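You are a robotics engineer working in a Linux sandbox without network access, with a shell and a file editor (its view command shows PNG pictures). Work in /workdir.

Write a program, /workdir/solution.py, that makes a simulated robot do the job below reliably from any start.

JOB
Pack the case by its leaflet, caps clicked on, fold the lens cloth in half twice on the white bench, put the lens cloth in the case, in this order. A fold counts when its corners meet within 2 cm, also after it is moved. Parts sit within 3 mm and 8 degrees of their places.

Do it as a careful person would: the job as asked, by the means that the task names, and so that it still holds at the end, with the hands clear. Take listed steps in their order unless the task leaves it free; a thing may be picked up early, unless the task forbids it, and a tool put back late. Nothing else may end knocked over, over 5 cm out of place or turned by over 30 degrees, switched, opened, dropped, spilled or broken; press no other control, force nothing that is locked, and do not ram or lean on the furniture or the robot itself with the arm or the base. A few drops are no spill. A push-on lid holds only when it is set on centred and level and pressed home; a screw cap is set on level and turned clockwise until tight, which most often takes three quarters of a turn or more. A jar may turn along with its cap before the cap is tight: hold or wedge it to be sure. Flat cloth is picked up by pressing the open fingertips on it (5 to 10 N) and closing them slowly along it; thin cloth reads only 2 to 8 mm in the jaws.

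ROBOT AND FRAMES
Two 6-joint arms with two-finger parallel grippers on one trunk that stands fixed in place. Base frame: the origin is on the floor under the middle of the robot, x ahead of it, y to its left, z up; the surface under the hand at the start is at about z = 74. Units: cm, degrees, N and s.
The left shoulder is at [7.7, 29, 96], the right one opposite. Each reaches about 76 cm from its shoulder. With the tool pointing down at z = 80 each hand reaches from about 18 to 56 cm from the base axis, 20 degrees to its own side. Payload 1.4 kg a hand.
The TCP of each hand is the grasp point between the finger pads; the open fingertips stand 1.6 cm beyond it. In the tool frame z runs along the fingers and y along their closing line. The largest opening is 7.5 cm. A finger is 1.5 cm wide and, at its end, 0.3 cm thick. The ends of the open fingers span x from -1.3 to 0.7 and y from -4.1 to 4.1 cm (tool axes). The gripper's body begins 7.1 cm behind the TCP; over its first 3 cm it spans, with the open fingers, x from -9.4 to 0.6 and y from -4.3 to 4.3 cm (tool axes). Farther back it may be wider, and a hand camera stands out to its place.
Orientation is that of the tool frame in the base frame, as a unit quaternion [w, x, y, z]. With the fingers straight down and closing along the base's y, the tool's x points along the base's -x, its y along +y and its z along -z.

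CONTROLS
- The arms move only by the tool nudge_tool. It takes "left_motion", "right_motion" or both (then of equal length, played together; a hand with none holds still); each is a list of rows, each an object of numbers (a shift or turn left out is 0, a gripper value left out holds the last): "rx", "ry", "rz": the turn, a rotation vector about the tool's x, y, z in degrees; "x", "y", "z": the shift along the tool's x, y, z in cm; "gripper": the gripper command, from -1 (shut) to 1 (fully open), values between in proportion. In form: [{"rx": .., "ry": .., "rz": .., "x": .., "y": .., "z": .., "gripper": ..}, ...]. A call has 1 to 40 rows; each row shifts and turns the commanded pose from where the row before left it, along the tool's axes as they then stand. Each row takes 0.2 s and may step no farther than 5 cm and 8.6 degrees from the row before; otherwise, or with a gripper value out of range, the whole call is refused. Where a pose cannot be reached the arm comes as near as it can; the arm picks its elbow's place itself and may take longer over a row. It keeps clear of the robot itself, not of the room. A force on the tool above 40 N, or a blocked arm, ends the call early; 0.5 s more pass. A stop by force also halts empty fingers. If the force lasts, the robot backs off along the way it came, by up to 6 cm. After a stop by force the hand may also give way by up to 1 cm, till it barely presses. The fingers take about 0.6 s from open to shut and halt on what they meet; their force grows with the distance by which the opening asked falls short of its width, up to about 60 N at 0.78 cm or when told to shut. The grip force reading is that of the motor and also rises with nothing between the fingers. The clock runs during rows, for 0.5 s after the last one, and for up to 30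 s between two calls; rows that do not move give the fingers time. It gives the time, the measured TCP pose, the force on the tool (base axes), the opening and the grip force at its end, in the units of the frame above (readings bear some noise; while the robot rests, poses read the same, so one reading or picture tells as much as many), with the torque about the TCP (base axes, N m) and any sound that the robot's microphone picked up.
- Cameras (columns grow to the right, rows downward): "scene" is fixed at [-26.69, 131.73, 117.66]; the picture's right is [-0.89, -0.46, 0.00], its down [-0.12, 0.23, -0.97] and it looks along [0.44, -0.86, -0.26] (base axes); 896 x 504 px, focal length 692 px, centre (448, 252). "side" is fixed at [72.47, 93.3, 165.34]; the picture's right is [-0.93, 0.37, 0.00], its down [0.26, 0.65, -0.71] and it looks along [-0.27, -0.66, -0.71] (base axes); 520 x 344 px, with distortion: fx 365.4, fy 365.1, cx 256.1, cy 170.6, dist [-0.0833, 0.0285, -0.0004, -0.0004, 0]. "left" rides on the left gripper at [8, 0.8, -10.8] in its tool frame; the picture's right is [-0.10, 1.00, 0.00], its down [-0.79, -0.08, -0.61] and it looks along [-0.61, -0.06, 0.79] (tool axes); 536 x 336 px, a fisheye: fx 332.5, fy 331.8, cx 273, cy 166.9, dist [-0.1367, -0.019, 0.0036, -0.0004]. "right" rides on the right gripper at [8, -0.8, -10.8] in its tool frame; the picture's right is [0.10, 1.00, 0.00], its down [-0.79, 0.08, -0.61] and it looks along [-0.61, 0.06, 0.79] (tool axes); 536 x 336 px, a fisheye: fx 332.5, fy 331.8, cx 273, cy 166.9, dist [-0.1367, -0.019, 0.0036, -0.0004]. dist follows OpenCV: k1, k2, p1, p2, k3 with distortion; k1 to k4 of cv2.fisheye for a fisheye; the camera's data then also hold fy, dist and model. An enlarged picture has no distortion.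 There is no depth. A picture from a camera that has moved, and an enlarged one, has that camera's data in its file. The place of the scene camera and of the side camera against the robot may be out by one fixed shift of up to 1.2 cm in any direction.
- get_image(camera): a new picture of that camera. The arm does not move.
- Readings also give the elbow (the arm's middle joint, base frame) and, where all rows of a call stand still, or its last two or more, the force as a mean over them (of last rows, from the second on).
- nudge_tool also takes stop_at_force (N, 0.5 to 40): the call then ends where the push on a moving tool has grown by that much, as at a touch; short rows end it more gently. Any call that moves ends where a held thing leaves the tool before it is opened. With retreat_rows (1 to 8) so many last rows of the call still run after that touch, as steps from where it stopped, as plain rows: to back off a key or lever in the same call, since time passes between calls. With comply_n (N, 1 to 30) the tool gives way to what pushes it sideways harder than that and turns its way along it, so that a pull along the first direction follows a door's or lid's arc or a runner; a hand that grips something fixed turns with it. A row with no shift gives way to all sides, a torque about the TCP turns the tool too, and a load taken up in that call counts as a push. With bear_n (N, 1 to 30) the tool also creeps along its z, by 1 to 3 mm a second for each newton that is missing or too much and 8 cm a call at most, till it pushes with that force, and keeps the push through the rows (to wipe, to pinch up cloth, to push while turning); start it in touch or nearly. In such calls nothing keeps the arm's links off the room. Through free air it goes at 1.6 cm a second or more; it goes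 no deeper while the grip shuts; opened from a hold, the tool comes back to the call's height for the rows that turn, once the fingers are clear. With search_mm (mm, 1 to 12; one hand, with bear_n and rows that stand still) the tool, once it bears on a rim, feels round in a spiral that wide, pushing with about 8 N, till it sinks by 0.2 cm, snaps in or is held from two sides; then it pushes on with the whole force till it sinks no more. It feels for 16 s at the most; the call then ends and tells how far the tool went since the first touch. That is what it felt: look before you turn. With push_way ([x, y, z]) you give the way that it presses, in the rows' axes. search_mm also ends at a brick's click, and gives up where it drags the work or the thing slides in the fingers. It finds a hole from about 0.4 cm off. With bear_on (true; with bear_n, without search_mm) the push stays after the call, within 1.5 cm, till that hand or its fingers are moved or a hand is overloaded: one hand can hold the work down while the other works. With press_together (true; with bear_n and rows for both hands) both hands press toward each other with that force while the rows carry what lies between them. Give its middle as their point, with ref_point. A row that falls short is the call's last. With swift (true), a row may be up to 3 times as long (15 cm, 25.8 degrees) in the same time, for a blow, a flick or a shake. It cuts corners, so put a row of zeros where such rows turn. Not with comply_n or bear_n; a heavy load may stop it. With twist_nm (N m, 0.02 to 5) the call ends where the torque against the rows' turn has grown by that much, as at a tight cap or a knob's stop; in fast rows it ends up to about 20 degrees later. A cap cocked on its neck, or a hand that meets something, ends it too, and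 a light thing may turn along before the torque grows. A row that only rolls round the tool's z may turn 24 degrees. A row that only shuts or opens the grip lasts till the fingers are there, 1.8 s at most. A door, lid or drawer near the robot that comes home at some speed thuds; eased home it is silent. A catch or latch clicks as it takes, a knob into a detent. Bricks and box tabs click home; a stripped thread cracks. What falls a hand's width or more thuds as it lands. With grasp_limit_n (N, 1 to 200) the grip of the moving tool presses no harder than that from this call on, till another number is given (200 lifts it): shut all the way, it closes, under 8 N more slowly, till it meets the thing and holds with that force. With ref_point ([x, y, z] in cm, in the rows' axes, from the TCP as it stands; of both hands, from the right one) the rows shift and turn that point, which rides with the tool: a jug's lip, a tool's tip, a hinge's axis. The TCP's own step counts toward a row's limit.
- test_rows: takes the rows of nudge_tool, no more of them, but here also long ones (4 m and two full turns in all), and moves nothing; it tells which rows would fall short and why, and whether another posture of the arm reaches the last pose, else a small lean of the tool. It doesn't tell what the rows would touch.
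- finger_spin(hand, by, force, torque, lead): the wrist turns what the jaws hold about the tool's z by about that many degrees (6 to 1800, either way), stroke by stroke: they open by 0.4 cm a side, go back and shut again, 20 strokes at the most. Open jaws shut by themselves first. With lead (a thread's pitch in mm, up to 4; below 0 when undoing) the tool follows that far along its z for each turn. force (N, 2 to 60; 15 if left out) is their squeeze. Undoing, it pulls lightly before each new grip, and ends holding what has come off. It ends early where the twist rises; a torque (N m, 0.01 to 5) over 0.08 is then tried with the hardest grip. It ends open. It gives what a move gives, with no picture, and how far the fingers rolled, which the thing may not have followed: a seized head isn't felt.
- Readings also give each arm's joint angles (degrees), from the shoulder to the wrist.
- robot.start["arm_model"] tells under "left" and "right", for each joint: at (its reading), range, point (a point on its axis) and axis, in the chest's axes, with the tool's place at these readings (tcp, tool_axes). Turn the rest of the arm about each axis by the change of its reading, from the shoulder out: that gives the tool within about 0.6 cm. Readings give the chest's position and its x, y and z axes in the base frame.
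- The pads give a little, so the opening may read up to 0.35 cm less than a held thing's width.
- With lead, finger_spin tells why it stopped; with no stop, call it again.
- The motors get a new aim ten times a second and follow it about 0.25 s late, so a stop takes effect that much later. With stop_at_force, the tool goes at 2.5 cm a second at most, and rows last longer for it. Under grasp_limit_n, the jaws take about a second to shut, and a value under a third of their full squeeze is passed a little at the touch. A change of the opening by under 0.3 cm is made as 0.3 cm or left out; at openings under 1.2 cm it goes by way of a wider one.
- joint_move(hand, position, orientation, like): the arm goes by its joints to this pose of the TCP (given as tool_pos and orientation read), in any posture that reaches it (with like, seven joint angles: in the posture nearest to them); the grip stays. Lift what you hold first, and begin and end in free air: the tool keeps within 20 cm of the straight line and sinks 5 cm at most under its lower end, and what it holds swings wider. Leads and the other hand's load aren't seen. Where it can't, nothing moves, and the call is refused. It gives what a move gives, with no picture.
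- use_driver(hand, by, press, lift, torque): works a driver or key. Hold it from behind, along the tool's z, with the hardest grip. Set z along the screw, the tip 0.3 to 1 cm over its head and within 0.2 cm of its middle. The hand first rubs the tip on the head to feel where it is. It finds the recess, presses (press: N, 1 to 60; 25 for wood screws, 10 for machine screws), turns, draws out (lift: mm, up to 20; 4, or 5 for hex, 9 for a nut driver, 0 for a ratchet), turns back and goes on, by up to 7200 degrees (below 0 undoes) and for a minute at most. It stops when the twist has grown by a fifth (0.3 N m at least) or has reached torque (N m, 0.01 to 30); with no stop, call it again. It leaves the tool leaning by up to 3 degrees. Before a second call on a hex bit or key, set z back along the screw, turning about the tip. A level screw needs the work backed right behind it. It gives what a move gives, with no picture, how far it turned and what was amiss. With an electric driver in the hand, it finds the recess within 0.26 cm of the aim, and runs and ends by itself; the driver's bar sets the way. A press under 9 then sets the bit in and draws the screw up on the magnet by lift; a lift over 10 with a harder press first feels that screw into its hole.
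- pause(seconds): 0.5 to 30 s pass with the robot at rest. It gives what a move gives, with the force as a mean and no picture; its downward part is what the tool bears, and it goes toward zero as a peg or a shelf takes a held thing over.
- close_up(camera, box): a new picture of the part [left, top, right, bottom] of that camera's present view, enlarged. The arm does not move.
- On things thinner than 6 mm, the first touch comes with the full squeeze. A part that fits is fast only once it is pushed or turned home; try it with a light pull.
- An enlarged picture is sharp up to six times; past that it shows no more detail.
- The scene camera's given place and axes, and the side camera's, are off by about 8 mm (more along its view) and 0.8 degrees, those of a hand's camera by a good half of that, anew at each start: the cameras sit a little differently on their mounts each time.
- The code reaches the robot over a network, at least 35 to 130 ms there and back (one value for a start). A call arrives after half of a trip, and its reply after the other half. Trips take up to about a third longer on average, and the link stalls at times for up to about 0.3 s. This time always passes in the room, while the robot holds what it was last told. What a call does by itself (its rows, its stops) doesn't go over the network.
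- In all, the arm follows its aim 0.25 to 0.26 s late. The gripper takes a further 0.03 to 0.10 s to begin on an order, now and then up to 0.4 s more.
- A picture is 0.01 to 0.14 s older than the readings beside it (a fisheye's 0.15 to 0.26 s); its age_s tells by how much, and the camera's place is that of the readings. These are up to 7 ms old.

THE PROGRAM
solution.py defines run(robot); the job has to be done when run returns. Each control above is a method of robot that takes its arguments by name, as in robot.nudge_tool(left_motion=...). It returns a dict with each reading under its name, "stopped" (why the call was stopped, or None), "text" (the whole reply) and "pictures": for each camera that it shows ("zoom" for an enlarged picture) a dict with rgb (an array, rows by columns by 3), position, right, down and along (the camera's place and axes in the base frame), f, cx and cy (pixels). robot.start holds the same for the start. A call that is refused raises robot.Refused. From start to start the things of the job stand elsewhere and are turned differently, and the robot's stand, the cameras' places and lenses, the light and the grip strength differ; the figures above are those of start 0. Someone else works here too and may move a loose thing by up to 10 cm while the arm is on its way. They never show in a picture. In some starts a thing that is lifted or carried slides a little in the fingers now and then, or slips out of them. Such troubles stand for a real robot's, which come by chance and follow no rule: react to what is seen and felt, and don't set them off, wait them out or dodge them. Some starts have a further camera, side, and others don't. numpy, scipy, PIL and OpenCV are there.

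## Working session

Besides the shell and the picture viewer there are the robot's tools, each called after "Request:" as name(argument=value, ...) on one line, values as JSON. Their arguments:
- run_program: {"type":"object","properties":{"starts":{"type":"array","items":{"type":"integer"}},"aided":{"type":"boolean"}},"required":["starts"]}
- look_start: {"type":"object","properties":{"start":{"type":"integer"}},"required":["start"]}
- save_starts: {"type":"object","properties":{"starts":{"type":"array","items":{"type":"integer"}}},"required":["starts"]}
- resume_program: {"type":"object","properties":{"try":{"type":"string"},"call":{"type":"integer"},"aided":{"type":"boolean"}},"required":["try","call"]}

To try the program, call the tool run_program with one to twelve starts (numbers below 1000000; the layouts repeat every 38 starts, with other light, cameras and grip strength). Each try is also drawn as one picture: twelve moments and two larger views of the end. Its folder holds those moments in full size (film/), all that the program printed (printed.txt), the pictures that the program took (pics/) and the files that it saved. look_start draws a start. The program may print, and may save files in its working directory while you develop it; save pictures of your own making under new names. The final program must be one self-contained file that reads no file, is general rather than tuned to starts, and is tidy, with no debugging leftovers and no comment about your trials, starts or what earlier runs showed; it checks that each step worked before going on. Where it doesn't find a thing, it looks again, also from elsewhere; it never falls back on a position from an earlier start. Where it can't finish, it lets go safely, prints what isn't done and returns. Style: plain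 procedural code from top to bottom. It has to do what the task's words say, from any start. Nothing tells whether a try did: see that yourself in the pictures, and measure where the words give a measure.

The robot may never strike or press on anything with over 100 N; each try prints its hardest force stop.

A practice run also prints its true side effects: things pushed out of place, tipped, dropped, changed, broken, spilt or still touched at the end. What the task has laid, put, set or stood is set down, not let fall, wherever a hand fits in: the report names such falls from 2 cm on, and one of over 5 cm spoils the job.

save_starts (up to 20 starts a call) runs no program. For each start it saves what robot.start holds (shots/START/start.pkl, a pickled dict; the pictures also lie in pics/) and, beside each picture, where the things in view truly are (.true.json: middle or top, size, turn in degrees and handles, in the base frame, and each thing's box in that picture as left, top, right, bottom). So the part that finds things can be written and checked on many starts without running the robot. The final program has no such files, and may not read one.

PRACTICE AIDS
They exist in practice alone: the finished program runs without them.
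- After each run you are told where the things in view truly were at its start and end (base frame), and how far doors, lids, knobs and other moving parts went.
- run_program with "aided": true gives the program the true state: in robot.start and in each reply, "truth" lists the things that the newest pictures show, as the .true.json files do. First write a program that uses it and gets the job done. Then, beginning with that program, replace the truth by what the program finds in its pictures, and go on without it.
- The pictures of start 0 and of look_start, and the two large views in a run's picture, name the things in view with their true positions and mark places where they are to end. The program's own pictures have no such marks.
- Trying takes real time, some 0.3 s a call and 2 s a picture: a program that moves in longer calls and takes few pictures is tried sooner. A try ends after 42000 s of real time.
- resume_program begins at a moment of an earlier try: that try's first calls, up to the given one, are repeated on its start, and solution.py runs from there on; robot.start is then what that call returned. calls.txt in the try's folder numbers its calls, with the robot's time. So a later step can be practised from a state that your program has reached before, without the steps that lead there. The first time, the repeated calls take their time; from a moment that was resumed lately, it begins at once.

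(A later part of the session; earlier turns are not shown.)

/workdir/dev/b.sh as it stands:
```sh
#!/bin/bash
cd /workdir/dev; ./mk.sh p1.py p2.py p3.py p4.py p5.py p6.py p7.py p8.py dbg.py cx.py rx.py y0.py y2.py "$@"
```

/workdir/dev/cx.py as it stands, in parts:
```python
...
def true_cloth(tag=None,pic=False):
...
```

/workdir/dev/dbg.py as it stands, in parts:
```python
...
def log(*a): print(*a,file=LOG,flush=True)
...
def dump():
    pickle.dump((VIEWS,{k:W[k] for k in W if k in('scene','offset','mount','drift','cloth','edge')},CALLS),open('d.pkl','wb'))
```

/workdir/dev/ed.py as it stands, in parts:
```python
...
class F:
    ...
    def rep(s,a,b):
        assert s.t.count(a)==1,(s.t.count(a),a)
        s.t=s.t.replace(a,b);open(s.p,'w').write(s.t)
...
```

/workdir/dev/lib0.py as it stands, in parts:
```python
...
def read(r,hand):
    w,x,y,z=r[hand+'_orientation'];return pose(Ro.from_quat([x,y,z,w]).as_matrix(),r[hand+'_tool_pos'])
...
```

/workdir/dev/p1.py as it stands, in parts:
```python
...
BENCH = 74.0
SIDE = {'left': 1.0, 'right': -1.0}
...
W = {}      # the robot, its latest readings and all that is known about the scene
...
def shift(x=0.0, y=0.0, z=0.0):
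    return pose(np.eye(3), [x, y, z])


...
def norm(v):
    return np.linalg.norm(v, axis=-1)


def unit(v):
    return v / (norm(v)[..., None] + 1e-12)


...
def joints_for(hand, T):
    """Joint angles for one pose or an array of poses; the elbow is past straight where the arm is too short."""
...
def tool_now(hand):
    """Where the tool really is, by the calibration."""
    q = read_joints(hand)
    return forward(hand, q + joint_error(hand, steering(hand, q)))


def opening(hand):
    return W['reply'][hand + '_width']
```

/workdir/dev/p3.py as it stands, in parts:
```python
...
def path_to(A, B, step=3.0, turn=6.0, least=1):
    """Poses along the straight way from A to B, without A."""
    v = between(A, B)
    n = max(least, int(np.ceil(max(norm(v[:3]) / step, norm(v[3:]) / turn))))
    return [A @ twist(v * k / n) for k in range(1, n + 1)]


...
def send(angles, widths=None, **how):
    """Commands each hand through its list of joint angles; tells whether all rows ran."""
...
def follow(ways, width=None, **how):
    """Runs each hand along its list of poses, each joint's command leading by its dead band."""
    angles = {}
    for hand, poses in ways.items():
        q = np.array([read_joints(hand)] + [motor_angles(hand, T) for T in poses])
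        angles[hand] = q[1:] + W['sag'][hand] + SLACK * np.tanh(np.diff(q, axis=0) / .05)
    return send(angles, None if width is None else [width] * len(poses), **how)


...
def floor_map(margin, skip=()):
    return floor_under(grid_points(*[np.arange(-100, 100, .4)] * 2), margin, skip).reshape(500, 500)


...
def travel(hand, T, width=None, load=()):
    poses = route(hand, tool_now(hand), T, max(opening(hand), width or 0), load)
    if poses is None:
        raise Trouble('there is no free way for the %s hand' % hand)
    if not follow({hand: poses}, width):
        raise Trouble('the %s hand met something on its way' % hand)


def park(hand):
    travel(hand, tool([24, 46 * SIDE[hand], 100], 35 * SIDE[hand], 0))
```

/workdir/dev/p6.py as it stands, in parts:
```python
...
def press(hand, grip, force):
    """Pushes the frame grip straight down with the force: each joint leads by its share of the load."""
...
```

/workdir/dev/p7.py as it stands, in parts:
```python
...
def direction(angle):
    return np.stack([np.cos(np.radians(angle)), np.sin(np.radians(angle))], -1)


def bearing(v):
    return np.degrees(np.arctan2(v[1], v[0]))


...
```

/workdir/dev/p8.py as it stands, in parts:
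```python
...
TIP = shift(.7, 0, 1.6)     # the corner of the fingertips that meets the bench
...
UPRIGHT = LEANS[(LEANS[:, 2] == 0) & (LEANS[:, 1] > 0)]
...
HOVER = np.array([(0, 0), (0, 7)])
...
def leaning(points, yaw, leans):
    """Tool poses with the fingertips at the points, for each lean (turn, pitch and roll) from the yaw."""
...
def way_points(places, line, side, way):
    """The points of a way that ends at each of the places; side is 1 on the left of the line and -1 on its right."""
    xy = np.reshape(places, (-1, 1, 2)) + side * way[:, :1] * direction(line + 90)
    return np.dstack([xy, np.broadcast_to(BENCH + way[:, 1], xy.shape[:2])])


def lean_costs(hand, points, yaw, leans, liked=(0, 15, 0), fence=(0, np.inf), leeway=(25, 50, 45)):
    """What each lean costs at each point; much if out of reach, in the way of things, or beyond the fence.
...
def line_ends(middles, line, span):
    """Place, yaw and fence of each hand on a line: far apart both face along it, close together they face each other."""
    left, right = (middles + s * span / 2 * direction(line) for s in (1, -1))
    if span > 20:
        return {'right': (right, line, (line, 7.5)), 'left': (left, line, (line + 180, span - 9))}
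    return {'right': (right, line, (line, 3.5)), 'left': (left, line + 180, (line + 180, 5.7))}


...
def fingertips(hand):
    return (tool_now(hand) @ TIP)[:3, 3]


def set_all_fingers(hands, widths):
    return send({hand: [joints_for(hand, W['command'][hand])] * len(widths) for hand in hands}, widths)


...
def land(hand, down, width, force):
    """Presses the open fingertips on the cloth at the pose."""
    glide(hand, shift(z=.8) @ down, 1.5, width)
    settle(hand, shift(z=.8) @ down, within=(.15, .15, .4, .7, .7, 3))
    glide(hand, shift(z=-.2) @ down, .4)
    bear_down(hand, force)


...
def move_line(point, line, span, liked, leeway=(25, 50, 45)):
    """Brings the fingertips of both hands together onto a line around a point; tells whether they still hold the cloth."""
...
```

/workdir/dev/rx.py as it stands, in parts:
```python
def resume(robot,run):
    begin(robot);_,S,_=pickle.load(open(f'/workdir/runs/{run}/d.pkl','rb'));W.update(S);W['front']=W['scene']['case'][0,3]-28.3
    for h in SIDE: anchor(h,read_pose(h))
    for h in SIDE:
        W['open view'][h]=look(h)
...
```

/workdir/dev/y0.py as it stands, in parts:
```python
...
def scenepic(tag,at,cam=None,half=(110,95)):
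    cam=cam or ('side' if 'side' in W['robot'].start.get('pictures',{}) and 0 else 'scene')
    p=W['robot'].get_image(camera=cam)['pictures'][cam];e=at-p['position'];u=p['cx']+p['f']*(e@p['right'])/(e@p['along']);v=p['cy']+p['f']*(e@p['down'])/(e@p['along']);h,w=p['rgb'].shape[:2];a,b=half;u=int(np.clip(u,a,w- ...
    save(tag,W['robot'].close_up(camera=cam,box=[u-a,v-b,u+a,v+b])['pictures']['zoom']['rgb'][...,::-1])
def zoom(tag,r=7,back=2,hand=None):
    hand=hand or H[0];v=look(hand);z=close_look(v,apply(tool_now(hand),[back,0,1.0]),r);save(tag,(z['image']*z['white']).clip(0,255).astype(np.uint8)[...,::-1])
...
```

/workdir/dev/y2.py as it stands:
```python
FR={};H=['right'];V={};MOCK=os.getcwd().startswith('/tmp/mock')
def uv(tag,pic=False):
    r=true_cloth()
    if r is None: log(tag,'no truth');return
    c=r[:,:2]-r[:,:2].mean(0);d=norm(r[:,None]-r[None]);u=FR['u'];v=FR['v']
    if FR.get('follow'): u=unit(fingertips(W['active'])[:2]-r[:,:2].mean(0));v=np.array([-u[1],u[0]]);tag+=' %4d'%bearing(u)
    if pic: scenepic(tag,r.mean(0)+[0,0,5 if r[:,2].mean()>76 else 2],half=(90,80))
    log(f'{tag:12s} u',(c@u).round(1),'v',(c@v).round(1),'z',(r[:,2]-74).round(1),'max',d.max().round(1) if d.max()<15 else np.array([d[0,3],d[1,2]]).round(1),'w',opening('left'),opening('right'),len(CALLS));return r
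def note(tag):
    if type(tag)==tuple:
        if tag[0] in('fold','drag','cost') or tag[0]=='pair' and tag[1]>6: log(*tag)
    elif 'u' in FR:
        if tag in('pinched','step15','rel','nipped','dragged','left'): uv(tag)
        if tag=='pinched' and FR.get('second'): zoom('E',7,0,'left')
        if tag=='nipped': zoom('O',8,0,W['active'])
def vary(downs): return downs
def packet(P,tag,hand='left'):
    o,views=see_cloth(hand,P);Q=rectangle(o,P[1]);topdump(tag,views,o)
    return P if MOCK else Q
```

```bash
cd /workdir/dev; cat x10.py x11.py | cut -c1-260; echo ----; cat x13.py x14.py x15.py x16.py x17.py | cut -c1-260
```

```text
def note(tag): pass
def probe(hand,n):
    rng=np.random.default_rng(1);out=[];A=W['command'][hand]
    while len(out)<n:
        p=np.array([rng.uniform(16,38),rng.uniform(-42,22),rng.uniform(75,92)]);T=leaning(hand,p,rng.uniform(-20,130),(0,rng.uniform(-10,45),rng.uniform(-45,45)))[0]
        if joint_room(hand,T)<3: continue
        M=shift(6,0,8)@T
        if joint_room(hand,M)<3: continue
        rows=[dict(zip(('x','y','z','rx','ry','rz'),map(float,between(a,b)))) for a,b in((A,M),(M,T))]
        try: r=W['robot'].test_rows(right_motion=rows)['text']
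        except Exception as e: r='EXC '+str(e)
        out.append((T,r))
    pickle.dump(out,open('probe.pkl','wb'))
def run(robot):
    global PINCH
    resume(robot,'026_start23');h='left'
    try:
        PINCH=6.0
        at=lambda x,z,roll=0: leaning(h,np.array([x,17.6,74+z]),95,(0,5,roll))[0]
        travel(h,at(46.4,5),PINCH)
        pinch({h:at(46.4,0)},10);log('w',opening(h))
        for k,(stand,PINCH,inset) in enumerate(((1,4.2,0),(1,4.2,0),(0,4.2,1.2),(0,4.2,1.2),(0,5.5,1.0),(0,3.5,1.2))):
            glide(h,at(46.4,16),1.5);spread('up',k>0)
            glide(h,at(54,15.5),1.5);glide(h,at(46,10,15),1.5)
            if stand:
                glide(h,at(40,4.5,10),1.5);glide(h,at(36,.8,0),1.5);spread('laid')
                set_fingers(h,[1.5,2.5,3.5,3.5]);glide(h,shift(z=6)@tool_now(h),1);spread('rel',True)
                x=36
            else:
                glide(h,at(40,4.5,30),1.5);glide(h,at(36,1.2,45),1.5);spread('laid')
                set_fingers(h,[1.5,2,2]);glide(h,shift(-3,0,.8)@tool_now(h),1);glide(h,shift(z=6)@tool_now(h),1);spread('rel',True)
                x=34.2+inset
            glide(h,at(x,6),2,PINCH);v=look(h);e=see_edge(v,np.array([34.5,15]),np.array([-.4,5]),np.array([1.,0]));log('edge',e)
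            if not stand and e is not None: x=34.3+e+inset
            pinch({h:at(x,0)},6);log(k,stand,PINCH,inset,'w',opening(h));spread('pinched')
        glide(h,at(46.4,16),1.5);spread('up',True)
        glide(h,at(54,15.5),1.5);glide(h,at(46,10,15),1.5);glide(h,at(40,4.5,30),1.5);glide(h,at(36,1.2,45),1.5);spread('laid',True)
        set_fingers(h,[2,2]);park(h);travel('right',tool([36,-20,100],30,10));probe('right',500)
    except Exception: log(traceback.format_exc());print('FAILED',traceback.format_exc()[-100:])
def fmt(x): return np.round(np.array(x,float),2) if not isinstance(x,str) and x is not None else x
def note(tag):
    if type(tag)==tuple: log('   ',*[fmt(x) for x in tag]);return
    spread(tag,tag in('there','laid'));log('      w',*[opening(h) for h in SIDE])
def vary(down): return down
def local(tag):
    c=true_cloth();log('   corners',tag,c[:,:2].round(1).tolist());spread(tag)
def run(robot):
    begin(robot)
    try:
        views=survey();o,whole=cloth_outline(views);W['front']=find_front(views)
        if os.getcwd().startswith('/tmp/mock'):
            for n in ORDER: W['scene'][n]=goal_of(n)
        W['floor']=floor_map(1.5)
        P=rectangle(o)
        for attempt in range(4):
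            o,views=see_cloth('left',P);P=rectangle(o)
            if attempt==3 or not bring_near(P): break
        topdump('look',views,o)
        P=fold_once(P);local('F1');dump()
        o,views=see_cloth('left',P);Q=rectangle(o,P[1]);topdump('strip',views,o);log('   expected',P[0],P[1],'call',len(CALLS))
        if os.getcwd().startswith('/tmp/mock'): Q=P
        P=fold_again(Q);local('F2')
        o,views=see_cloth(W['active'],P);Q=rectangle(o,P[1]);topdump('packet',views,o);log('   expected',P[0],P[1],'call',len(CALLS))
        if os.getcwd().startswith('/tmp/mock'): Q=P
        stow(Q);local('END');park('right');spread('end',True)
    except Exception: log(traceback.format_exc());print('FAILED',traceback.format_exc()[-100:])
    dump()
----
def note(tag): pass
FR={}
def uv(tag,pic=False):
    r=true_cloth(tag if pic else None,pic);c=r[:,:2]-FR['o'];d=norm(r[:,None]-r[None])
    log(f'{tag:8s} u',(c@FR['u']).round(1),'v',(c@FR['v']).round(1),'z',(r[:,2]-74).round(1),'max',d.max().round(1),'w',opening('left'));return r
def zoom(tag,hand='left',r=7,back=2):
    v=look(hand);z=close_look(v,apply(tool_now(hand),[back,0,1.0]),r);save(tag,(z['image']*z['white']).clip(0,255).astype(np.uint8)[...,::-1])
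def touch(hand,down,force):
    glide(hand,shift(z=.8)@down,1.5);settle(hand,shift(z=.8)@down,within=(.2,.2,.4,.7,.7,3));glide(hand,shift(z=-.2)@down,.4);bear_down(hand,force);W['squeeze'][hand]=200
def run(robot):
    resume(robot,'033_start4');h='left';W['floor']=floor_map(1.5);W['active']=h
    try:
        c=true_cloth()[:,:2];u=unit(c[0]+c[3]-c[1]-c[2]);yaw=bearing(u)-90;FR.update(u=u,v=-direction(yaw),o=c.mean(0));uv('strip')
        place=c.mean(0)+(.5+4.5)*direction(yaw)-.3*u;lean=np.array([0,15,0])
        down=leaning(np.r_[place,BENCH],yaw,lean)[0];travel(h,shift(z=5)@down,6);touch(h,down,10);zoom('6');uv('6')
        for a,b in ((6,4.8),(4.8,3.4),(3.4,2),(2,1.3)):
            set_fingers(h,np.arange(a,b-.01,-.35));zoom(str(b));uv(str(b))
        set_fingers(h,[0,0]);press(h,TIP,0);zoom('0');uv('0')
        for z in (2,4,10): glide(h,shift(z=z)@tool_now(h),1.5);zoom('up%d'%z,r=9);uv('up')
    except Exception: log(traceback.format_exc());print('FAILED',traceback.format_exc()[-100:])
def edge_pinch(h,down,u,width,force,lead,show):
    touch(h,down,force);C=W['command'][h]
    if show: zoom('touch');uv('touch')
    for a,b in ((width,4),(4,2.5),(2.5,1.3)):
        ws=np.arange(a,b-.01,-.3);sweep(h,C,ws,[u*((width-w)/2+lead) for w in ws])
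        if show: zoom(str(b));uv(str(b))
    sweep(h,C,[0,0],[u*((width-.6)/2+lead)]*2);press(h,TIP,0);zoom('shut');uv('shut')
def edge_unpinch(h,u,width,force,lead):
    bear_down(h,force);C=W['command'][h];ws=np.r_[np.arange(1.3,width,.3),width];sweep(h,C,ws,[-u*(w/2+lead) for w in ws]);press(h,TIP,0);uv('open');glide(h,shift(z=5)@tool_now(h),1);zoom('rel',9);uv('rel')
def run(robot):
    resume(robot,'033_start4');h='left';W['floor']=floor_map(1.5);W['active']=h
    try:
        c=true_cloth()[:,:2];u=unit(c[0]+c[3]-c[1]-c[2]);yaw=bearing(u)-90;f=direction(yaw);FR.update(u=u,v=-f,o=c[1:3].mean(0));uv('strip');o=FR['o']
        at=lambda s,z,t=5.0,pitch=10: leaning(np.r_[o+s*u+t*f,BENCH+z],yaw,(0,pitch,0))[0]
        travel(h,at(1.8,5),6);edge_pinch(h,at(1.8,0),u,6,6,.7,True)
        B=(fingertips(h)[:2]-o)@u
        glide(h,at(8,12),1.5);glide(h,at(5,24.5),1.5);uv('up',True)
        for s,z in ((9,22.5),(19,18),(24,10)): glide(h,at(s,z),1.2)
        uv('turn',True);glide(h,at(19,8),1.2);r=uv('back',True);zoom('back',14)
        m=r[[0,3],:2].mean(0)-o;s,t=m@u+4.8,m@f+5.0
        glide(h,at(s+1.5,4,t),1);r=uv('near');m=r[[0,3],:2].mean(0)-o;s,t=m@u+4.8,m@f+5.0
        glide(h,at(s,1.2,t),.6);settle(h,at(s,1.2,t),within=(.2,.2,.4,1,1,3));uv('laid');zoom('laid',9);glide(h,at(s,0,t),.4)
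        edge_unpinch(h,u,6,4,.5);scenepic('rel',fingertips(h)+[0,5,-3],half=(80,60))
    except Exception: log(traceback.format_exc());print('FAILED',traceback.format_exc()[-100:])
def edge_pinch(h,down,u,width,force,lead,show=False):
    touch(h,down,force);C=W['command'][h]
    ws=np.r_[np.arange(width,1.29,-.3),0,0];sweep(h,C,ws,[u*((width-max(w,.6))/2+lead) for w in ws]);press(h,TIP,0);zoom('shut',9);uv('shut')
def run(robot):
    resume(robot,'033_start4');h='left';W['floor']=floor_map(1.5);W['active']=h
    try:
        c=true_cloth('strip')[:,:2];u=unit(c[1]+c[2]-c[0]-c[3]);yaw=bearing(u)+90;f=direction(yaw);FR.update(u=u,v=f,o=c[[0,3]].mean(0));uv('strip');o=FR['o'];log('yaw',yaw)
        at=lambda s,z,roll=0,t=6.0,pitch=10: leaning(np.r_[o+s*u+t*f,BENCH+z],yaw,(0,pitch,roll))[0]
        log(at(0,0,30)[:3,2],u)
        travel(h,at(1.8,5),6);edge_pinch(h,at(1.8,0),u,6,6,.7)
        for s,z,r in ((6.5,4,5),(10,7.5,15),(14,8.5,25),(18,7.5,35),(21.5,4.5,45)):
            glide(h,at(s,z,r),1.0);uv(f'{s}',s in(14,21.5))
            if s==14: zoom('top',14)
        glide(h,at(23.3,1.5,45),.8);uv('laid',True);zoom('laid',12)
        set_fingers(h,[1.3,2,2.5,3]);uv('open');zoom('open',12)
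        glide(h,at(27,5,45),.8);uv('away',True);travel(h,at(20,10,0),7.5);zoom('end',16,6);true_cloth('end')
    except Exception: log(traceback.format_exc());print('FAILED',traceback.format_exc()[-100:])
FR={};H=['left'];V={}
def uv(tag,pic=False):
    r=true_cloth();c=r[:,:2]-r[:,:2].mean(0);d=norm(r[:,None]-r[None])
    if pic: scenepic(tag,r.mean(0)+[0,0,5 if r[:,2].mean()>75 else 2],half=(90,80))
    log(f'{tag:8s} u',(c@FR['u']).round(1),'v',(c@FR['v']).round(1),'z',(r[:,2]-74).round(1),'max',d.max().round(1),'w',opening('left'),opening('right'));return r
def note(tag):
    if type(tag)==tuple:
        if tag[0] in('fold',): log(*tag)
    elif 'u' in FR and tag in('pinched','step0','step19','rel'):
        uv(tag,tag=='step19')
        if tag=='pinched': zoom('E',7,0,'left');zoom('O',7,0,'right')
def vary(downs):
    if 'u' not in FR: return downs
    v=FR['v'];d={'left':shift(*(-v*(V['e']-INSET)+V['de']*FR['u']))@downs['left'],'right':shift(*(v*(V['o']-INSET)+V['do']*FR['u']))@downs['right']}
    c=true_cloth()[:,:2].mean(0)
    for h in d: p=(d[h]@TIP)[:2,3]-c;log('   aim',h,'u',round(p@FR['u'],1),'v',round(p@v,1))
    return d
def packet(P,tag):
    o,views=see_cloth('left',P);Q=rectangle(o,P[1]);topdump(tag,views,o)
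    return P if os.getcwd().startswith('/tmp/mock') else Q
def run(robot):
    begin(robot);h='left'
    try:
        V.update(zip(('e','o','de','do','side'),VAR[START]));log('VAR',V)
        views=survey();o,whole=cloth_outline(views);W['front']=find_front(views)
        if os.getcwd().startswith('/tmp/mock'):
            for n in ORDER: W['scene'][n]=goal_of(n)
        W['floor']=floor_map(1.5);P=rectangle(o)
        for attempt in range(4):
            o,views=see_cloth('left',P);P=rectangle(o)
            if attempt==3 or not bring_near(P): break
        P=fold(P,*plan_strip(P,1),1);Q=packet(P,'strip');dump();log('call',len(CALLS))
        middle,line,width,length=Q;sd=V['side']
        FR.update(u=sd*direction(line+90),v=direction(line));uv('strip')
        P=fold(Q,middle-sd*6*direction(line+90),line,sd);packet(P,'packet');true_cloth('end')
    except Exception: log(traceback.format_exc());print('FAILED',traceback.format_exc()[-100:])
    dump()
VAR={0:(1.2,1.2,0,0,1),4:(1.2,1.2,0,0,1),11:(1.8,1.2,0,0,1),23:(2.4,1.2,0,0,1),14:(1.8,1.2,0,0,-1),8:(1.2,2.0,0,0,-1),5:(2.4,2.0,0,0,-1)}
def run(robot):
    resume(robot,'037_start23');h='left';W['floor']=floor_map(1.5);W['active']=h
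    try:
        V.update(e=.6,o=1.2,de=-.3,do=0);sd=1
        middle,line,width,length=Q=(np.array([45.02,18.75]),87.8,14.1,28.1)
        FR.update(u=sd*direction(line+90),v=direction(line));uv('strip')
        P=fold(Q,middle-sd*6*direction(line+90),line,sd);packet(P,'packet');true_cloth('end')
    except Exception: log(traceback.format_exc());print('FAILED',traceback.format_exc()[-100:])
_pinch=pinch
def pinch(downs,width,force):
    for hand,down in downs.items(): touch(hand,down,force)
    zoom('touch',6,0,'left');uv('touch')
    set_all_fingers(downs,np.arange(width,2.5,-.35));zoom('half',6,0,'left')
    set_all_fingers(downs,np.r_[np.arange(2.3,1.2,-.35),0,0])
    for hand in downs: press(hand,TIP,0)
    return min(map(opening,downs))
```

```bash
cd /workdir/runs; grep -v settle 035_start4/log.txt | cut -c1-170 | tail -18; echo; grep -v settle 036_start4/log.txt | cut -c1-170| tail -14; cat ../dev/zv.py ../dev/last.sh; ls 062*/z*
```

```text
strip    u [28.3  0.1 -0.1 28.1] v [ 0.5  0.  -0.  -0.5] z [0.2 0.1 0.1 0.1] max 28.5 w 7.48 tip [19.7 -9.1 16.6]
touch    u [28.3  0.1 -0.1 28.1] v [ 0.5  0.  -0.  -0.5] z [0.2 0.1 0.1 0.1] max 28.5 w 5.96 tip [ 1.8 -4.8 -0.2]
4        u [28.2  0.1 -0.1 28. ] v [ 0.5 -0.2 -0.5 -0.5] z [0.2 0.1 0.1 0.1] max 28.4 w 4.28 tip [ 2.8 -4.9 -0.2]
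2.5      u [28.  -0.  -0.1 27.8] v [ 0.6 -1.  -1.4 -0.4] z [0.2 0.6 0.6 0.1] max 28.2 w 2.32 tip [ 3.5 -4.9 -0.2]
1.3      u [27.7  0.4  1.7 27.5] v [ 0.7 -1.3 -2.  -0.3] z [0.2 2.  2.  0.1] max 27.5 w 1.12 tip [ 4.  -4.9 -0.2]
shut     u [27.4  0.6  2.3 27.3] v [ 0.8 -2.5 -2.1 -0.2] z [0.2 2.1 2.5 0.1] max 27.1 w 0.24 tip [ 4.1 -5.   0. ]
up       u [2.9 1.4 3.6 1.9] v [ 2.9 -2.6 -0.9 -2.5] z [ 1.5 26.  25.7  0.1] max 25.9 w 0.24 tip [ 5.  -5.  24.2]
turn     u [ 9.4 20.4 22.7  6.6] v [ 3.2 -3.2 -1.3 -9.1] z [ 0.1 11.9 11.4  1.8] max 20.3 w 0.24 tip [24. -5. 10.]
back     u [ 9.4 15.8 18.8  6.8] v [ 3.2 -2.7 -1.  -9.4] z [0.1 9.8 9.2 1.8] max 16.4 w 0.24 tip [19.1 -4.9  8. ]
near     u [ 9.4 10.9 13.7  6.8] v [ 3.2 -5.9 -4.  -9.8] z [0.1 5.5 5.2 1.8] max 13.4 w 0.24 tip [14.4 -7.8  3.8]
laid     u [ 9.4  9.4 11.8  7.3] v [  3.2  -6.7  -4.6 -11.1] z [0.1 2.8 2.4 2.5] max 14.6 w 0.24 tip [12.9 -8.2  1.2]
open     u [ 9.2  7.2 10.7  7.8] v [  3.2  -6.4  -5.  -13.9] z [0.1 0.1 0.1 1.3] max 17.1 w 6.12 tip [10.3 -8.1  0. ]
rel      u [ 9.2  7.2 10.7  7.7] v [  3.2  -6.4  -4.9 -13.9] z [0.1 0.1 0.1 1.4] max 17.2 w 6.12 tip [10.4 -8.   4.8]

14       u [11.  27.2 28.1 10.8] v [ 5.9 -0.2  0.1 -0.6] z [2.9 0.1 0.1 0.1] max 18.3 w 0.16 tip [14.   5.8  8.3]
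18       u [14.9 27.2 28.1 13.8] v [ 6.  -0.2  0.1 -0.8] z [1.9 0.1 0.1 0.1] max 14.6 w 0.16 tip [18.   5.9  7.2]
21.5     u [16.3 27.2 28.1 13.8] v [ 5.1 -0.2  0.1 -0.8] z [1.2 0.1 0.1 0.1] max 14.3 w 0.16 tip [21.6  5.9  4.2]
laid     u [17.4 27.2 28.1 13.8] v [ 4.5 -0.2  0.1 -0.2] z [0.3 0.1 0.1 0.2] max 14.3 w 0.16 tip [23.3  6.   1.3]
open     u [17.4 27.2 28.1 13.8] v [ 4.1 -0.2  0.1 -0.2] z [0.4 0.1 0.1 0.2] max 14.3 w 2.96 tip [23.   6.1  1.5]
away     u [17.3 27.2 28.1 13.8] v [ 3.9 -0.2  0.1 -0.1] z [0.4 0.1 0.1 0.2] max 14.3 w 2.96 tip [30.3  9.7  1.1]
Traceback (most recent call last):
  File "solution.py", line 1710, in run
    glide(h,at(27,5,45),.8);uv('away',True);travel(h,at(20,10,0),7.5);zoom('end',16,6);true_cloth('end')
                                            ~~~~~~^^^^^^^^^^^^^^^^^^^
  File "solution.py", line 681, in travel
    raise Trouble('there is no free way for the %s hand' % hand)
<run_path>.Trouble: there is no free way for the left hand

"""python3 dev/zv.py H pattern... : rows of z*.png, one or more per run"""
import sys,glob,cv2,numpy as np
H=int(sys.argv[1]);rows=[]
for pat in sys.argv[2:]:
    run,_,sel=pat.partition(':');fs=sorted(glob.glob(f'/workdir/runs/{run}/z*.png'));fs=[fs[int(i)] for i in sel.split(',')] if sel else fs
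    rows.append([])
    for f in fs:
        im=cv2.imread(f);im=cv2.resize(im,None,fx=H/im.shape[0],fy=H/im.shape[0],interpolation=cv2.INTER_AREA)
        cv2.putText(im,f.split('/')[-1][:-4],(3,12),0,.45,(0,0,255),1)
        if sum(i.shape[1] for i in rows[-1])+im.shape[1]>1900: rows.append([])
        rows[-1].append(im)
w=max(sum(i.shape[1] for i in r) for r in rows if r)
cv2.imwrite('/workdir/v/a.png',np.vstack([np.pad(np.hstack(r),((0,0),(0,w-sum(i.shape[1] for i in r)),(0,0))) for r in rows if r]))
#!/bin/bash
cd /workdir; r=$(ls runs | tail -1); grep -v -e '   fit' -e settle runs/$r/log.txt | cut -c1-200; python3 dev/zv.py ${1:-220} $r
062_start46/z00_tent.png
062_start46/z01_open.png
062_start46/z02_down.png
062_start46/z03_shut.png
062_start46/z04_hang.png
062_start46/z05_packet.png
```

```bash
cd /workdir; python3 dev/zv.py 200 062_start46; python3 -c "
import cv2;print(cv2.imread('v/a.png').shape)"
```

```text
(400, 1780, 3)
```

View /workdir/v/a.png

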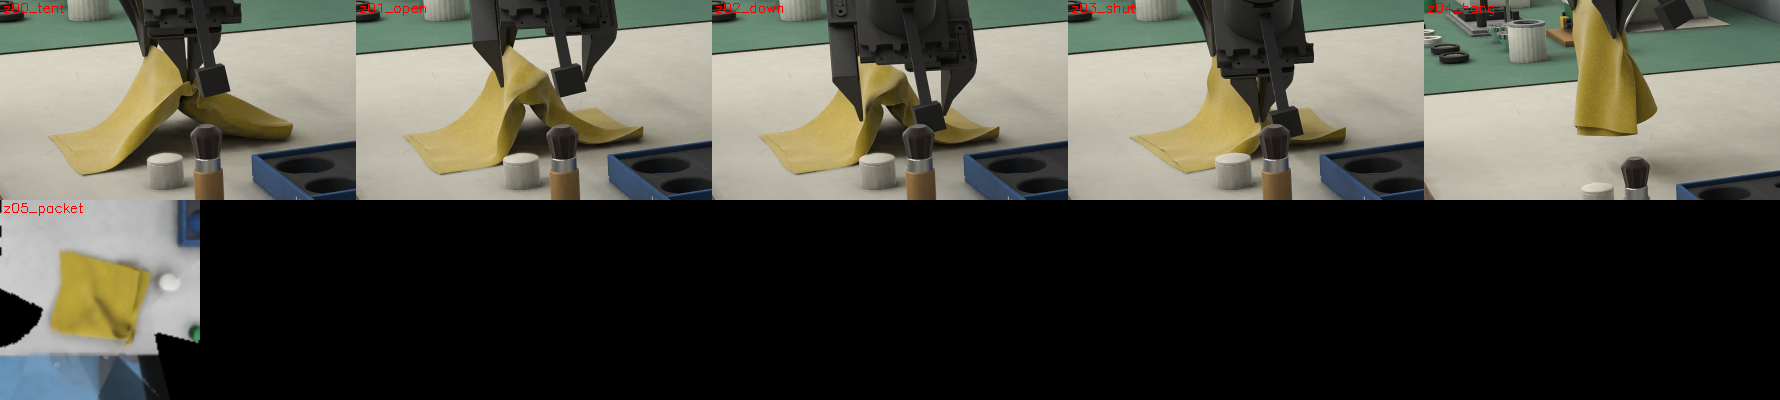

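```bash
cd /workdir/dev; cat > x29.py <<'EOF'
O=dict(out=-.4,outr=-.4,gape=5.0,force=6,lead=.7,apex=8,endz=1.0,inl=2.0,inr=2.5,back=0,dip=3,roll=0,pics=1)
def scoop(hands,way,width,lead):
    W['squeeze'].update(dict.fromkeys(hands,200));widths=np.r_[np.arange(width,1.25,-.3),0,0]
    ok=send({h:[joints_for(h,shift(*((width-max(w,.6))/2+lead)*way)@W['command'][h]) for w in widths] for h in hands},widths)
    if not ok: set_all_fingers(hands,[0,0])
    for h in hands: press(h,TIP,0)
def st(tag,pic=False):
    r=true_cloth();M=np.c_[FR['u'],FR['v']];c=(r[:,:2]-FR['o'])@M;d=norm(r[:,None]-r[None])
    tp=[np.r_[(fingertips(h)[:2]-FR['o'])@M,fingertips(h)[2]-74].round(1) for h in SIDE]
    log(f'{tag:7s} u',c[:,0].round(1),'v',c[:,1].round(1),'z',(r[:,2]-74).round(1),'max',d.max().round(1),'w',opening('left'),opening('right'),*tp,len(CALLS))
    if pic and O['pics']: scenepic(tag,np.r_[FR['o']+pic*FR['u']-6*FR['v'],78],half=(85,50))
    return r
def flip(Q):
    middle,line,width,length=Q;c=true_cloth()[:,:2];u=unit(c[0]+c[3]-c[1]-c[2]);line=bearing(u)+90;v=direction(line);FR.update(u=u,v=v,o=c[2],k=2)
    st('strip');park('left');G=O['gape'];downs={};leans={}
    span=width-O['inl']-O['inr']
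    edge=np.array([c[2]]);
    for h,(place,yaw,fence) in line_ends(c[2]-(O['inl']+span/2)*v+(G/2)*u,line,span).items():
        leans[h]=UPRIGHT[(lean_costs(h,way_points(place,0,1,HOVER),yaw,UPRIGHT,fence=fence)[0].sum(0)+(UPRIGHT[:,0]/12)**2).argmin()]
        if h=='right': place=place+(O['outr']+(middle-length/2*u-c[2])@u+.2)*u
        else: place=place+O['out']*u
        downs[h]=leaning(np.r_[place,BENCH],yaw,leans[h]+[0,0,SIDE[h]*-O['dip']])[0]
        log(h,leans[h],'outer lower by',2*abs(downs[h][2,1])*G/2*np.sign(downs[h][2,1]*(downs[h][:2,1]@u)))
        travel(h,shift(z=4)@downs[h],G)
    for h in downs: land(h,downs[h],G,O['force'])
    st('landed')
    if O['pics']: zoom('L',6,0,'left');zoom('R',6,0,'right')
    scoop(downs,u,G,O['lead']);st('shut')
    if O['pics']: zoom('L',6,0,'left');zoom('R',6,0,'right')
    left,right=fingertips('left'),fingertips('right');span=norm(left-right)-.2;mid=(left+right)[:2]/2;ln=bearing(left-right)
    s0=(mid-c[2])@u;total=((c[0]+c[3])/2-(c[1]+c[2])/2)@u-2*(s0+O['back'])
    liked={h:(0,leans[h][1],SIDE[h]*O['roll']) for h in SIDE}
    for k,z in ((.08,.35),(.25,.72),(.5,1),(.75,.72),(.9,.4)):
        ok=move_line(np.r_[mid+k*total*u,BENCH+z*O['apex']],ln,span,liked);r=st('%.2f'%k,k in(.25,.5,.75) and 14)
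        if k==.75 and O['pics']: zoom('L',10,0,'left')
    far=(r[0,:2]+r[3,:2])/2;end=far-(s0+O['back'])*u+((mid-(c[1]+c[2])/2)@v)*v
    move_line(np.r_[end,BENCH+O['endz']+.8],ln,span,liked);move_line(np.r_[end,BENCH+O['endz']],ln,span,liked);st('laid',21)
    ws=np.r_[np.arange(1.3,G,.5),G]
    send({h:[joints_for(h,shift(*(w/2)*u)@W['command'][h]) for w in ws] for h in SIDE},ws);st('open',21)
    follow({h:path_to(tool_now(h),shift(*u,6)@tool_now(h),1.5,least=6)[:6] for h in SIDE});r=st('rel')
    print('flip max',norm(r[:,None]-r[None]).max().round(1))
    park('right');W['active']='left'
    return middle+length/4*u,line,width,length/2
def run(robot):
    L=open('/workdir/dev/queue.txt').read().strip().split('\n');open('/workdir/dev/queue.txt','w').write('\n'.join(L[1:]+L[:1]))
    run,*opt=L[0].split();log('again',L[0])
    try:
        resume(robot,run);W['floor']=floor_map(1.5);W['active']='left'
        for o in opt: O[o.split('=')[0]]=float(o.split('=')[1])
        Q=eval([l for l in open(f'/workdir/runs/{run}/log.txt') if l.startswith('STRIP')][0].split(' ',3)[3].replace('array','np.array'))
        Q=packet(flip(Q),'packet');dump();log('PACKET call',len(CALLS),Q)
    except Exception: log(traceback.format_exc());print('FAILED',traceback.format_exc()[-100:])
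    dump()
EOF
./b.sh y3.py x29.py; grep -h STRIP ../runs/056*/log.txt; grep -h "^rel" ../runs/056*/log.txt | awk 'NR%2==1' | cut -c1-120; echo "056_start46" > queue.txt; python3 -c "
exec(open('p1.py').read());exec(open('p7.py').read().split('def top_view')[0]);exec(open('p8.py').read().split('def way_points')[0])
print(leaning(np.zeros(3),270,(0,25,20))[0][:3,2],leaning(np.zeros(3),90,(0,25,-20))[0][:3,2])"
```

```text
STRIP call 84 (array([46.33, 16.75]), 87.75425720214844, 14.10641860961914, 28.41404914855957)
STRIP call 99 (array([46.39, 19.34]), 79.04593658447266, 13.894158363342285, 28.248727798461914)
STRIP call 100 (array([45.75, 23.  ]), 90.0, 14.0, 28.0)
STRIP call 86 (array([46.72, 17.05]), 88.24659729003906, 13.983011245727539, 28.256933212280273)
STRIP call 100 (array([51.37, 18.75]), 78.05582427978516, 13.972990989685059, 28.356611251831055)
STRIP call 85 (array([47.18, 16.68]), 78.2317123413086, 14.164311408996582, 28.15557289123535)
STRIP call 85 (array([46.49, 14.57]), 89.43830108642578, 13.91352367401123, 28.429983139038086)
rel          u [-14.3  13.9  14.3 -13.8] v [-0.3  0.6  0.7 -1. ] z [0.2 0.2 0.1 0.1] max [0.9 0.4] w 3.57 3.61 77
rel          u [-14.3  13.9  14.3 -13.9] v [-0.1  0.3  0.5 -0.7] z [0.2 0.2 0.1 0.1] max [0.8 0.4] w 3.35 3.58 92
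rel          u [-14.4  13.8  14.4 -13.8] v [ 0.   0.3  0.2 -0.6] z [0.2 0.1 0.1 0.1] max [0.9 0.6] w 3.59 3.59 93
rel          u [-14.3  13.8  14.3 -13.9] v [-0.1  0.6  0.5 -1. ] z [0.2 0.1 0.1 0.1] max [1.  0.5] w 3.59 3.35 77
rel          u [ 0.5 -1.1  0.4  0.2] v [-0.4  0.1 -0.1  0.6] z [0.3 0.1 0.1 0.2] max 1.7 w 3.6 3.57 146
rel          u [ 0.2 -1.1  0.3  0.6] v [ 0.3  0.2  0.5 -1.1] z [0.4 0.1 0.1 0.2] max 2.1 w 3.59 3.57 140
[ 0.30997552 -0.42261826 -0.85165074] [ 0.30997552  0.42261826 -0.85165074]
```

```bash
cd /workdir/dev; sed -i "s/SIDE\[h\]\*-O\['dip'\]/SIDE[h]*O['dip']/" x29.py; ./b.sh y3.py x29.py; cat queue.txt
```

```text
056_start46
```

Request:
resume_program(try="056_start46", call=106, aided=true)

```text
start 46: the program ran to its end; ended at 277 s after 66 calls; force stops 0; side effects: none; picture: runs/063_start46/film.png
truly, at the start (base frame, cm): polish tin middle [41.1, -10.8, 75.6], turned -3.0 degrees; eye loupe middle [34.8, -17.7, 75.8], turned 104.0 degrees; lens brush middle [42.3, -1.6, 77.8], turned 65.0 degrees; dust blower middle [47.3, -39.2, 78.6], turned 63.0 degrees; swab tube middle [33.3, -25.3, 77.5], turned -130.0 degrees; lens cleaner middle [42.4, -24.7, 78.1], turned -38.0 degrees; cleaner cap middle [41.7, 9.1, 75.3], turned -91.0 degrees; swab cap middle [32.6, 3.0, 74.7], turned 162.0 degrees; polish cap middle [43.9, -18.2, 74.6], turned 85.0 degrees; lens cloth middle [54.9, 33.3, 74.0], its own corners [[37.9, 45.0, 74.1], [43.1, 17.3, 74.1], [71.0, 22.0, 74.1], [65.9, 49.7, 74.1]], 100% lying open; white bench top [64.0, 8.5, 74.0], turned -90.0 degrees; case top [58.0, -15.9, 74.5], turned -90.0 degrees; blue case middle [58.0, -9.5, 75.2], turned -90.0 degrees
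truly, at the end (base frame, cm): polish tin middle [41.1, -10.8, 75.6], turned -3.0 degrees; eye loupe middle [38.0, -23.2, 75.8], turned 106.0 degrees; lens brush middle [42.3, -1.6, 77.8], turned 65.0 degrees; dust blower middle [47.3, -39.2, 78.6], turned 63.0 degrees; swab tube middle [33.3, -25.3, 77.5], turned -130.0 degrees; lens cleaner middle [42.4, -24.7, 78.1], turned -38.0 degrees; cleaner cap middle [41.7, 9.1, 75.3], turned -91.0 degrees; swab cap middle [32.6, 3.0, 74.7], turned 162.0 degrees; polish cap middle [43.9, -18.2, 74.6], turned 85.0 degrees; lens cloth middle [52.8, 21.8, 74.6], its own corners [[60.5, 29.5, 74.2], [49.9, 23.7, 74.8], [49.8, 24.9, 74.8], [59.9, 28.9, 74.1]], 27% lying open; white bench top [64.0, 8.5, 74.0], turned -90.0 degrees; case top [58.0, -15.9, 74.5], turned -90.0 degrees; blue case middle [58.0, -9.5, 75.2], turned -90.0 degrees; leaflet middle [82.6, 0.2, 87.3], turned -95.0 degrees
flip max 12.1
FAILED is no free way for the %s hand' % hand)
<run_path>.Trouble: there is no free way for the right hand
```

```bash
cd /workdir; dev/last.sh 220
```

```text
again 056_start46
strip   u [28.7  0.6  0.  28.1] v [ 0.4  0.1  0.  -0.2] z [0.2 0.1 0.1 0.1] max 28.7 w 7.49 3.59 [  8.9 -10.9  16.4] [ -6.9 -75.2  24. ] 4
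right [ 0. 35.  0.] outer lower by 0.26167978121471897
left [ 0. 25.  0.] outer lower by 0.26167978121471913
landed  u [28.7  0.6  0.  28.1] v [ 0.4  0.1  0.  -0.2] z [0.2 0.1 0.1 0.1] max 28.7 w 4.95 4.99 [ 2.  -2.6  1.3] [  2.1 -11.4   0.1] 22
shut    u [27.7 -0.3 -0.5 27.2] v [ 0.3 -2.4 -2.8 -0.2] z [0.2 1.1 1.  0.1] max 28.4 w 0.0 0.23 [ 3.9 -2.7  0.6] [  3.3 -12.1   0.2] 29
0.08    u [27.7  1.   0.4 27.2] v [ 0.3 -2.8 -2.9 -0.2] z [0.2 4.3 3.2 0.1] max 27.7 w 0.0 0.23 [ 4.2 -3.4  1.2] [  4.7 -12.1   2.5] 34
0.25    u [27.7  2.6  1.7 27.2] v [ 0.3 -4.  -6.1 -0.2] z [0.2 7.  3.2 0.1] max 26.9 w 0.0 0.23 [ 8.1 -3.5  4. ] [  8.3 -12.    5.5] 35
0.50    u [27.7  9.5  9.6 27.2] v [  0.3 -10.4 -10.1  -0.2] z [0.2 3.1 2.3 0.1] max 21.3 w 0.0 0.23 [13.5 -3.4  6.2] [ 13.6 -12.    7.7] 36
0.75    u [27.7 12.3 12.2 27.2] v [ 0.3 -8.1 -7.9 -0.2] z [0.2 1.7 1.3 0.1] max 17.6 w 0.0 0.23 [18.7 -3.6  3.7] [ 18.7 -11.8   5.6] 37
0.90    u [27.7 15.  14.9 27.2] v [ 0.4 -6.4 -6.2 -0.2] z [0.2 2.  2.  0.1] max 14.5 w 0.0 0.23 [21.9 -3.6  1.3] [ 22.  -11.9   3. ] 40
laid    u [28.8 17.4 17.6 28.1] v [ 0.7 -5.5 -5.4  0. ] z [0.2 1.3 1.2 0.1] max 13.0 w 0.0 0.23 [23.7 -3.7 -0.2] [ 23.8 -11.8   1.6] 42
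open    u [28.7 18.4 18.1 28. ] v [ 0.8 -4.8 -4.   0.1] z [0.2 0.6 0.7 0.1] max 11.7 w 5.11 5.11 [26.8 -3.7  0.6] [27.8 -9.8 11. ] 43
rel     u [28.6 18.1 18.  28. ] v [ 0.7 -5.3 -4.1  0. ] z [0.2 0.8 0.8 0.1] max 12.1 w 5.11 5.11 [26.9 -4.5  4. ] [ 25.9 -12.5   7.2] 44
Traceback (most recent call last):
  File "solution.py", line 1916, in run
    Q=packet(flip(Q),'packet');dump();log('PACKET call',len(CALLS),Q)
             ~~~~^^^
  File "solution.py", line 1907, in flip
    park('right');W['active']='left'
    ~~~~^^^^^^^^^
  File "solution.py", line 687, in park
    travel(hand, tool([24, 46 * SIDE[hand], 100], 35 * SIDE[hand], 0))
    ~~~~~~^^^^^^^^^^^^^^^^^^^^^^^^^^^^^^^^^^^^^^^^^^^^^^^^^^^^^^^^^^^^
  File "solution.py", line 681, in travel
    raise Trouble('there is no free way for the %s hand' % hand)
<run_path>.Trouble: there is no free way for the right hand
```

View /workdir/v/a.png

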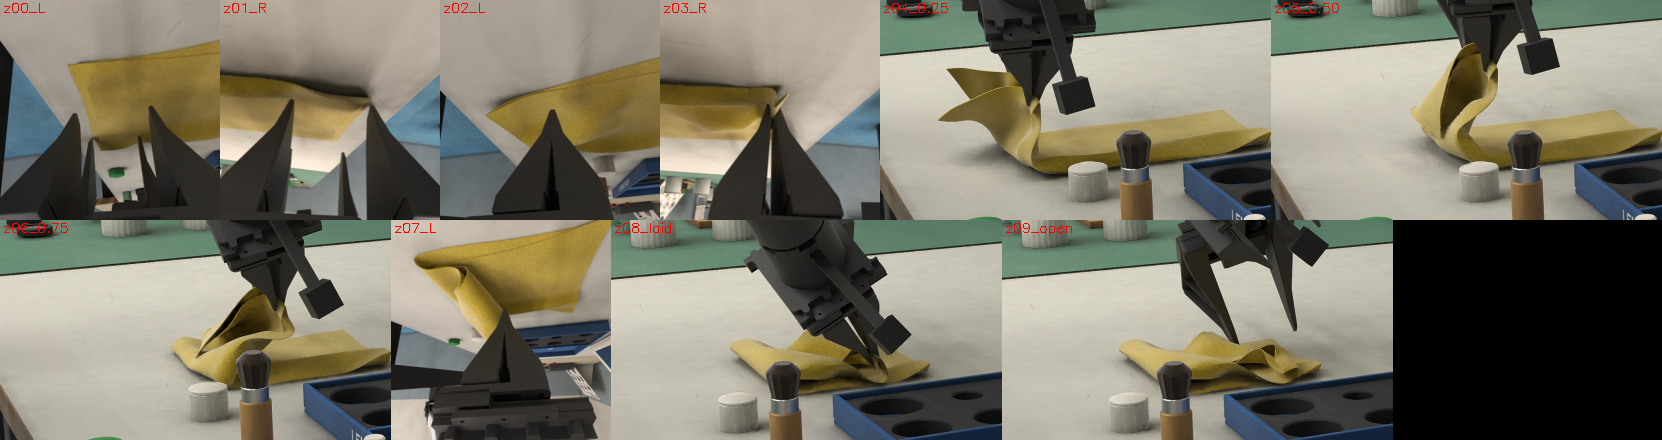

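```bash
cd /workdir/dev; python3 - <<'EOF'
from ed import *
F('p3.py').rep("return send(angles, None if width is None else [width] * len(poses), **how)","return send(angles, None if width is None else np.broadcast_to(width, len(poses)), **how)")
F('x29.py').rep("send({h:[joints_for(h,shift(*(w/2)*u)@W['command'][h]) for w in ws] for h in SIDE},ws)","follow({h:[shift(*(w/2)*u)@tool_now(h) for w in ws] for h in SIDE},ws)").rep("inl=2.0,inr=2.5","inl=1.3,inr=1.0")
EOF
./b.sh y3.py x29.py; cat ed.py
```

```text
import sys
class F:
    def __init__(s,p): s.p='/workdir/dev/'+p;s.t=open(s.p).read()
    def rep(s,a,b):
        assert s.t.count(a)==1,(s.t.count(a),a)
        s.t=s.t.replace(a,b);open(s.p,'w').write(s.t)
    def fn(s,name,new):
        a=s.t.index('def %s('%name);b=s.t.find('\n\n\n',a);b=len(s.t) if b<0 else b
        s.t=s.t[:a]+new.strip('\n')+(s.t[b:] or '\n');open(s.p,'w').write(s.t)
    def add(s,new): s.t=s.t.rstrip('\n')+'\n\n\n'+new.strip('\n')+'\n\n\n';open(s.p,'w').write(s.t)Traceback (most recent call last):
  File "<stdin>", line 3, in <module>
AttributeError: 'NoneType' object has no attribute 'rep'
```

Request:
resume_program(try="056_start46", call=106, aided=true)

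```text
start 46: the program ran to its end; ended at 275 s after 65 calls; force stops 0; side effects: ck cloth is still touched; picture: runs/064_start46/film.png
truly, at the start (base frame, cm): polish tin middle [41.1, -10.8, 75.6], turned -3.0 degrees; eye loupe middle [34.8, -17.7, 75.8], turned 104.0 degrees; lens brush middle [42.3, -1.6, 77.8], turned 65.0 degrees; dust blower middle [47.3, -39.2, 78.6], turned 63.0 degrees; swab tube middle [33.3, -25.3, 77.5], turned -130.0 degrees; lens cleaner middle [42.4, -24.7, 78.1], turned -38.0 degrees; cleaner cap middle [41.7, 9.1, 75.3], turned -91.0 degrees; swab cap middle [32.6, 3.0, 74.7], turned 162.0 degrees; polish cap middle [43.9, -18.2, 74.6], turned 85.0 degrees; lens cloth middle [54.9, 33.3, 74.0], its own corners [[37.9, 45.0, 74.1], [43.1, 17.3, 74.1], [71.0, 22.0, 74.1], [65.9, 49.7, 74.1]], 100% lying open; white bench top [64.0, 8.5, 74.0], turned -90.0 degrees; case top [58.0, -15.9, 74.5], turned -90.0 degrees; blue case middle [58.0, -9.5, 75.2], turned -90.0 degrees
truly, at the end (base frame, cm): polish tin middle [41.1, -10.8, 75.6], turned -3.0 degrees; eye loupe middle [38.0, -23.2, 75.8], turned 106.0 degrees; lens brush middle [42.3, -1.6, 77.8], turned 65.0 degrees; dust blower middle [47.3, -39.2, 78.6], turned 63.0 degrees; swab tube middle [33.3, -25.3, 77.5], turned -130.0 degrees; lens cleaner middle [42.4, -24.7, 78.1], turned -38.0 degrees; cleaner cap middle [41.7, 9.1, 75.3], turned -91.0 degrees; swab cap middle [32.6, 3.0, 74.7], turned 162.0 degrees; polish cap middle [43.9, -18.2, 74.6], turned 85.0 degrees; lens cloth middle [54.3, 20.6, 74.7], its own corners [[64.6, 26.6, 74.1], [48.6, 21.3, 76.3], [48.0, 20.3, 76.2], [63.7, 26.2, 74.1]], 27% lying open; white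 bench top [64.0, 8.5, 74.0], turned -90.0 degrees; case top [58.0, -15.9, 74.5], turned -90.0 degrees; blue case middle [58.0, -9.5, 75.2], turned -90.0 degrees; leaflet middle [82.6, 0.2, 87.3], turned -95.0 degrees
flip max 17.9
FAILED is no free way for the %s hand' % hand)
<run_path>.Trouble: there is no free way for the right hand
```

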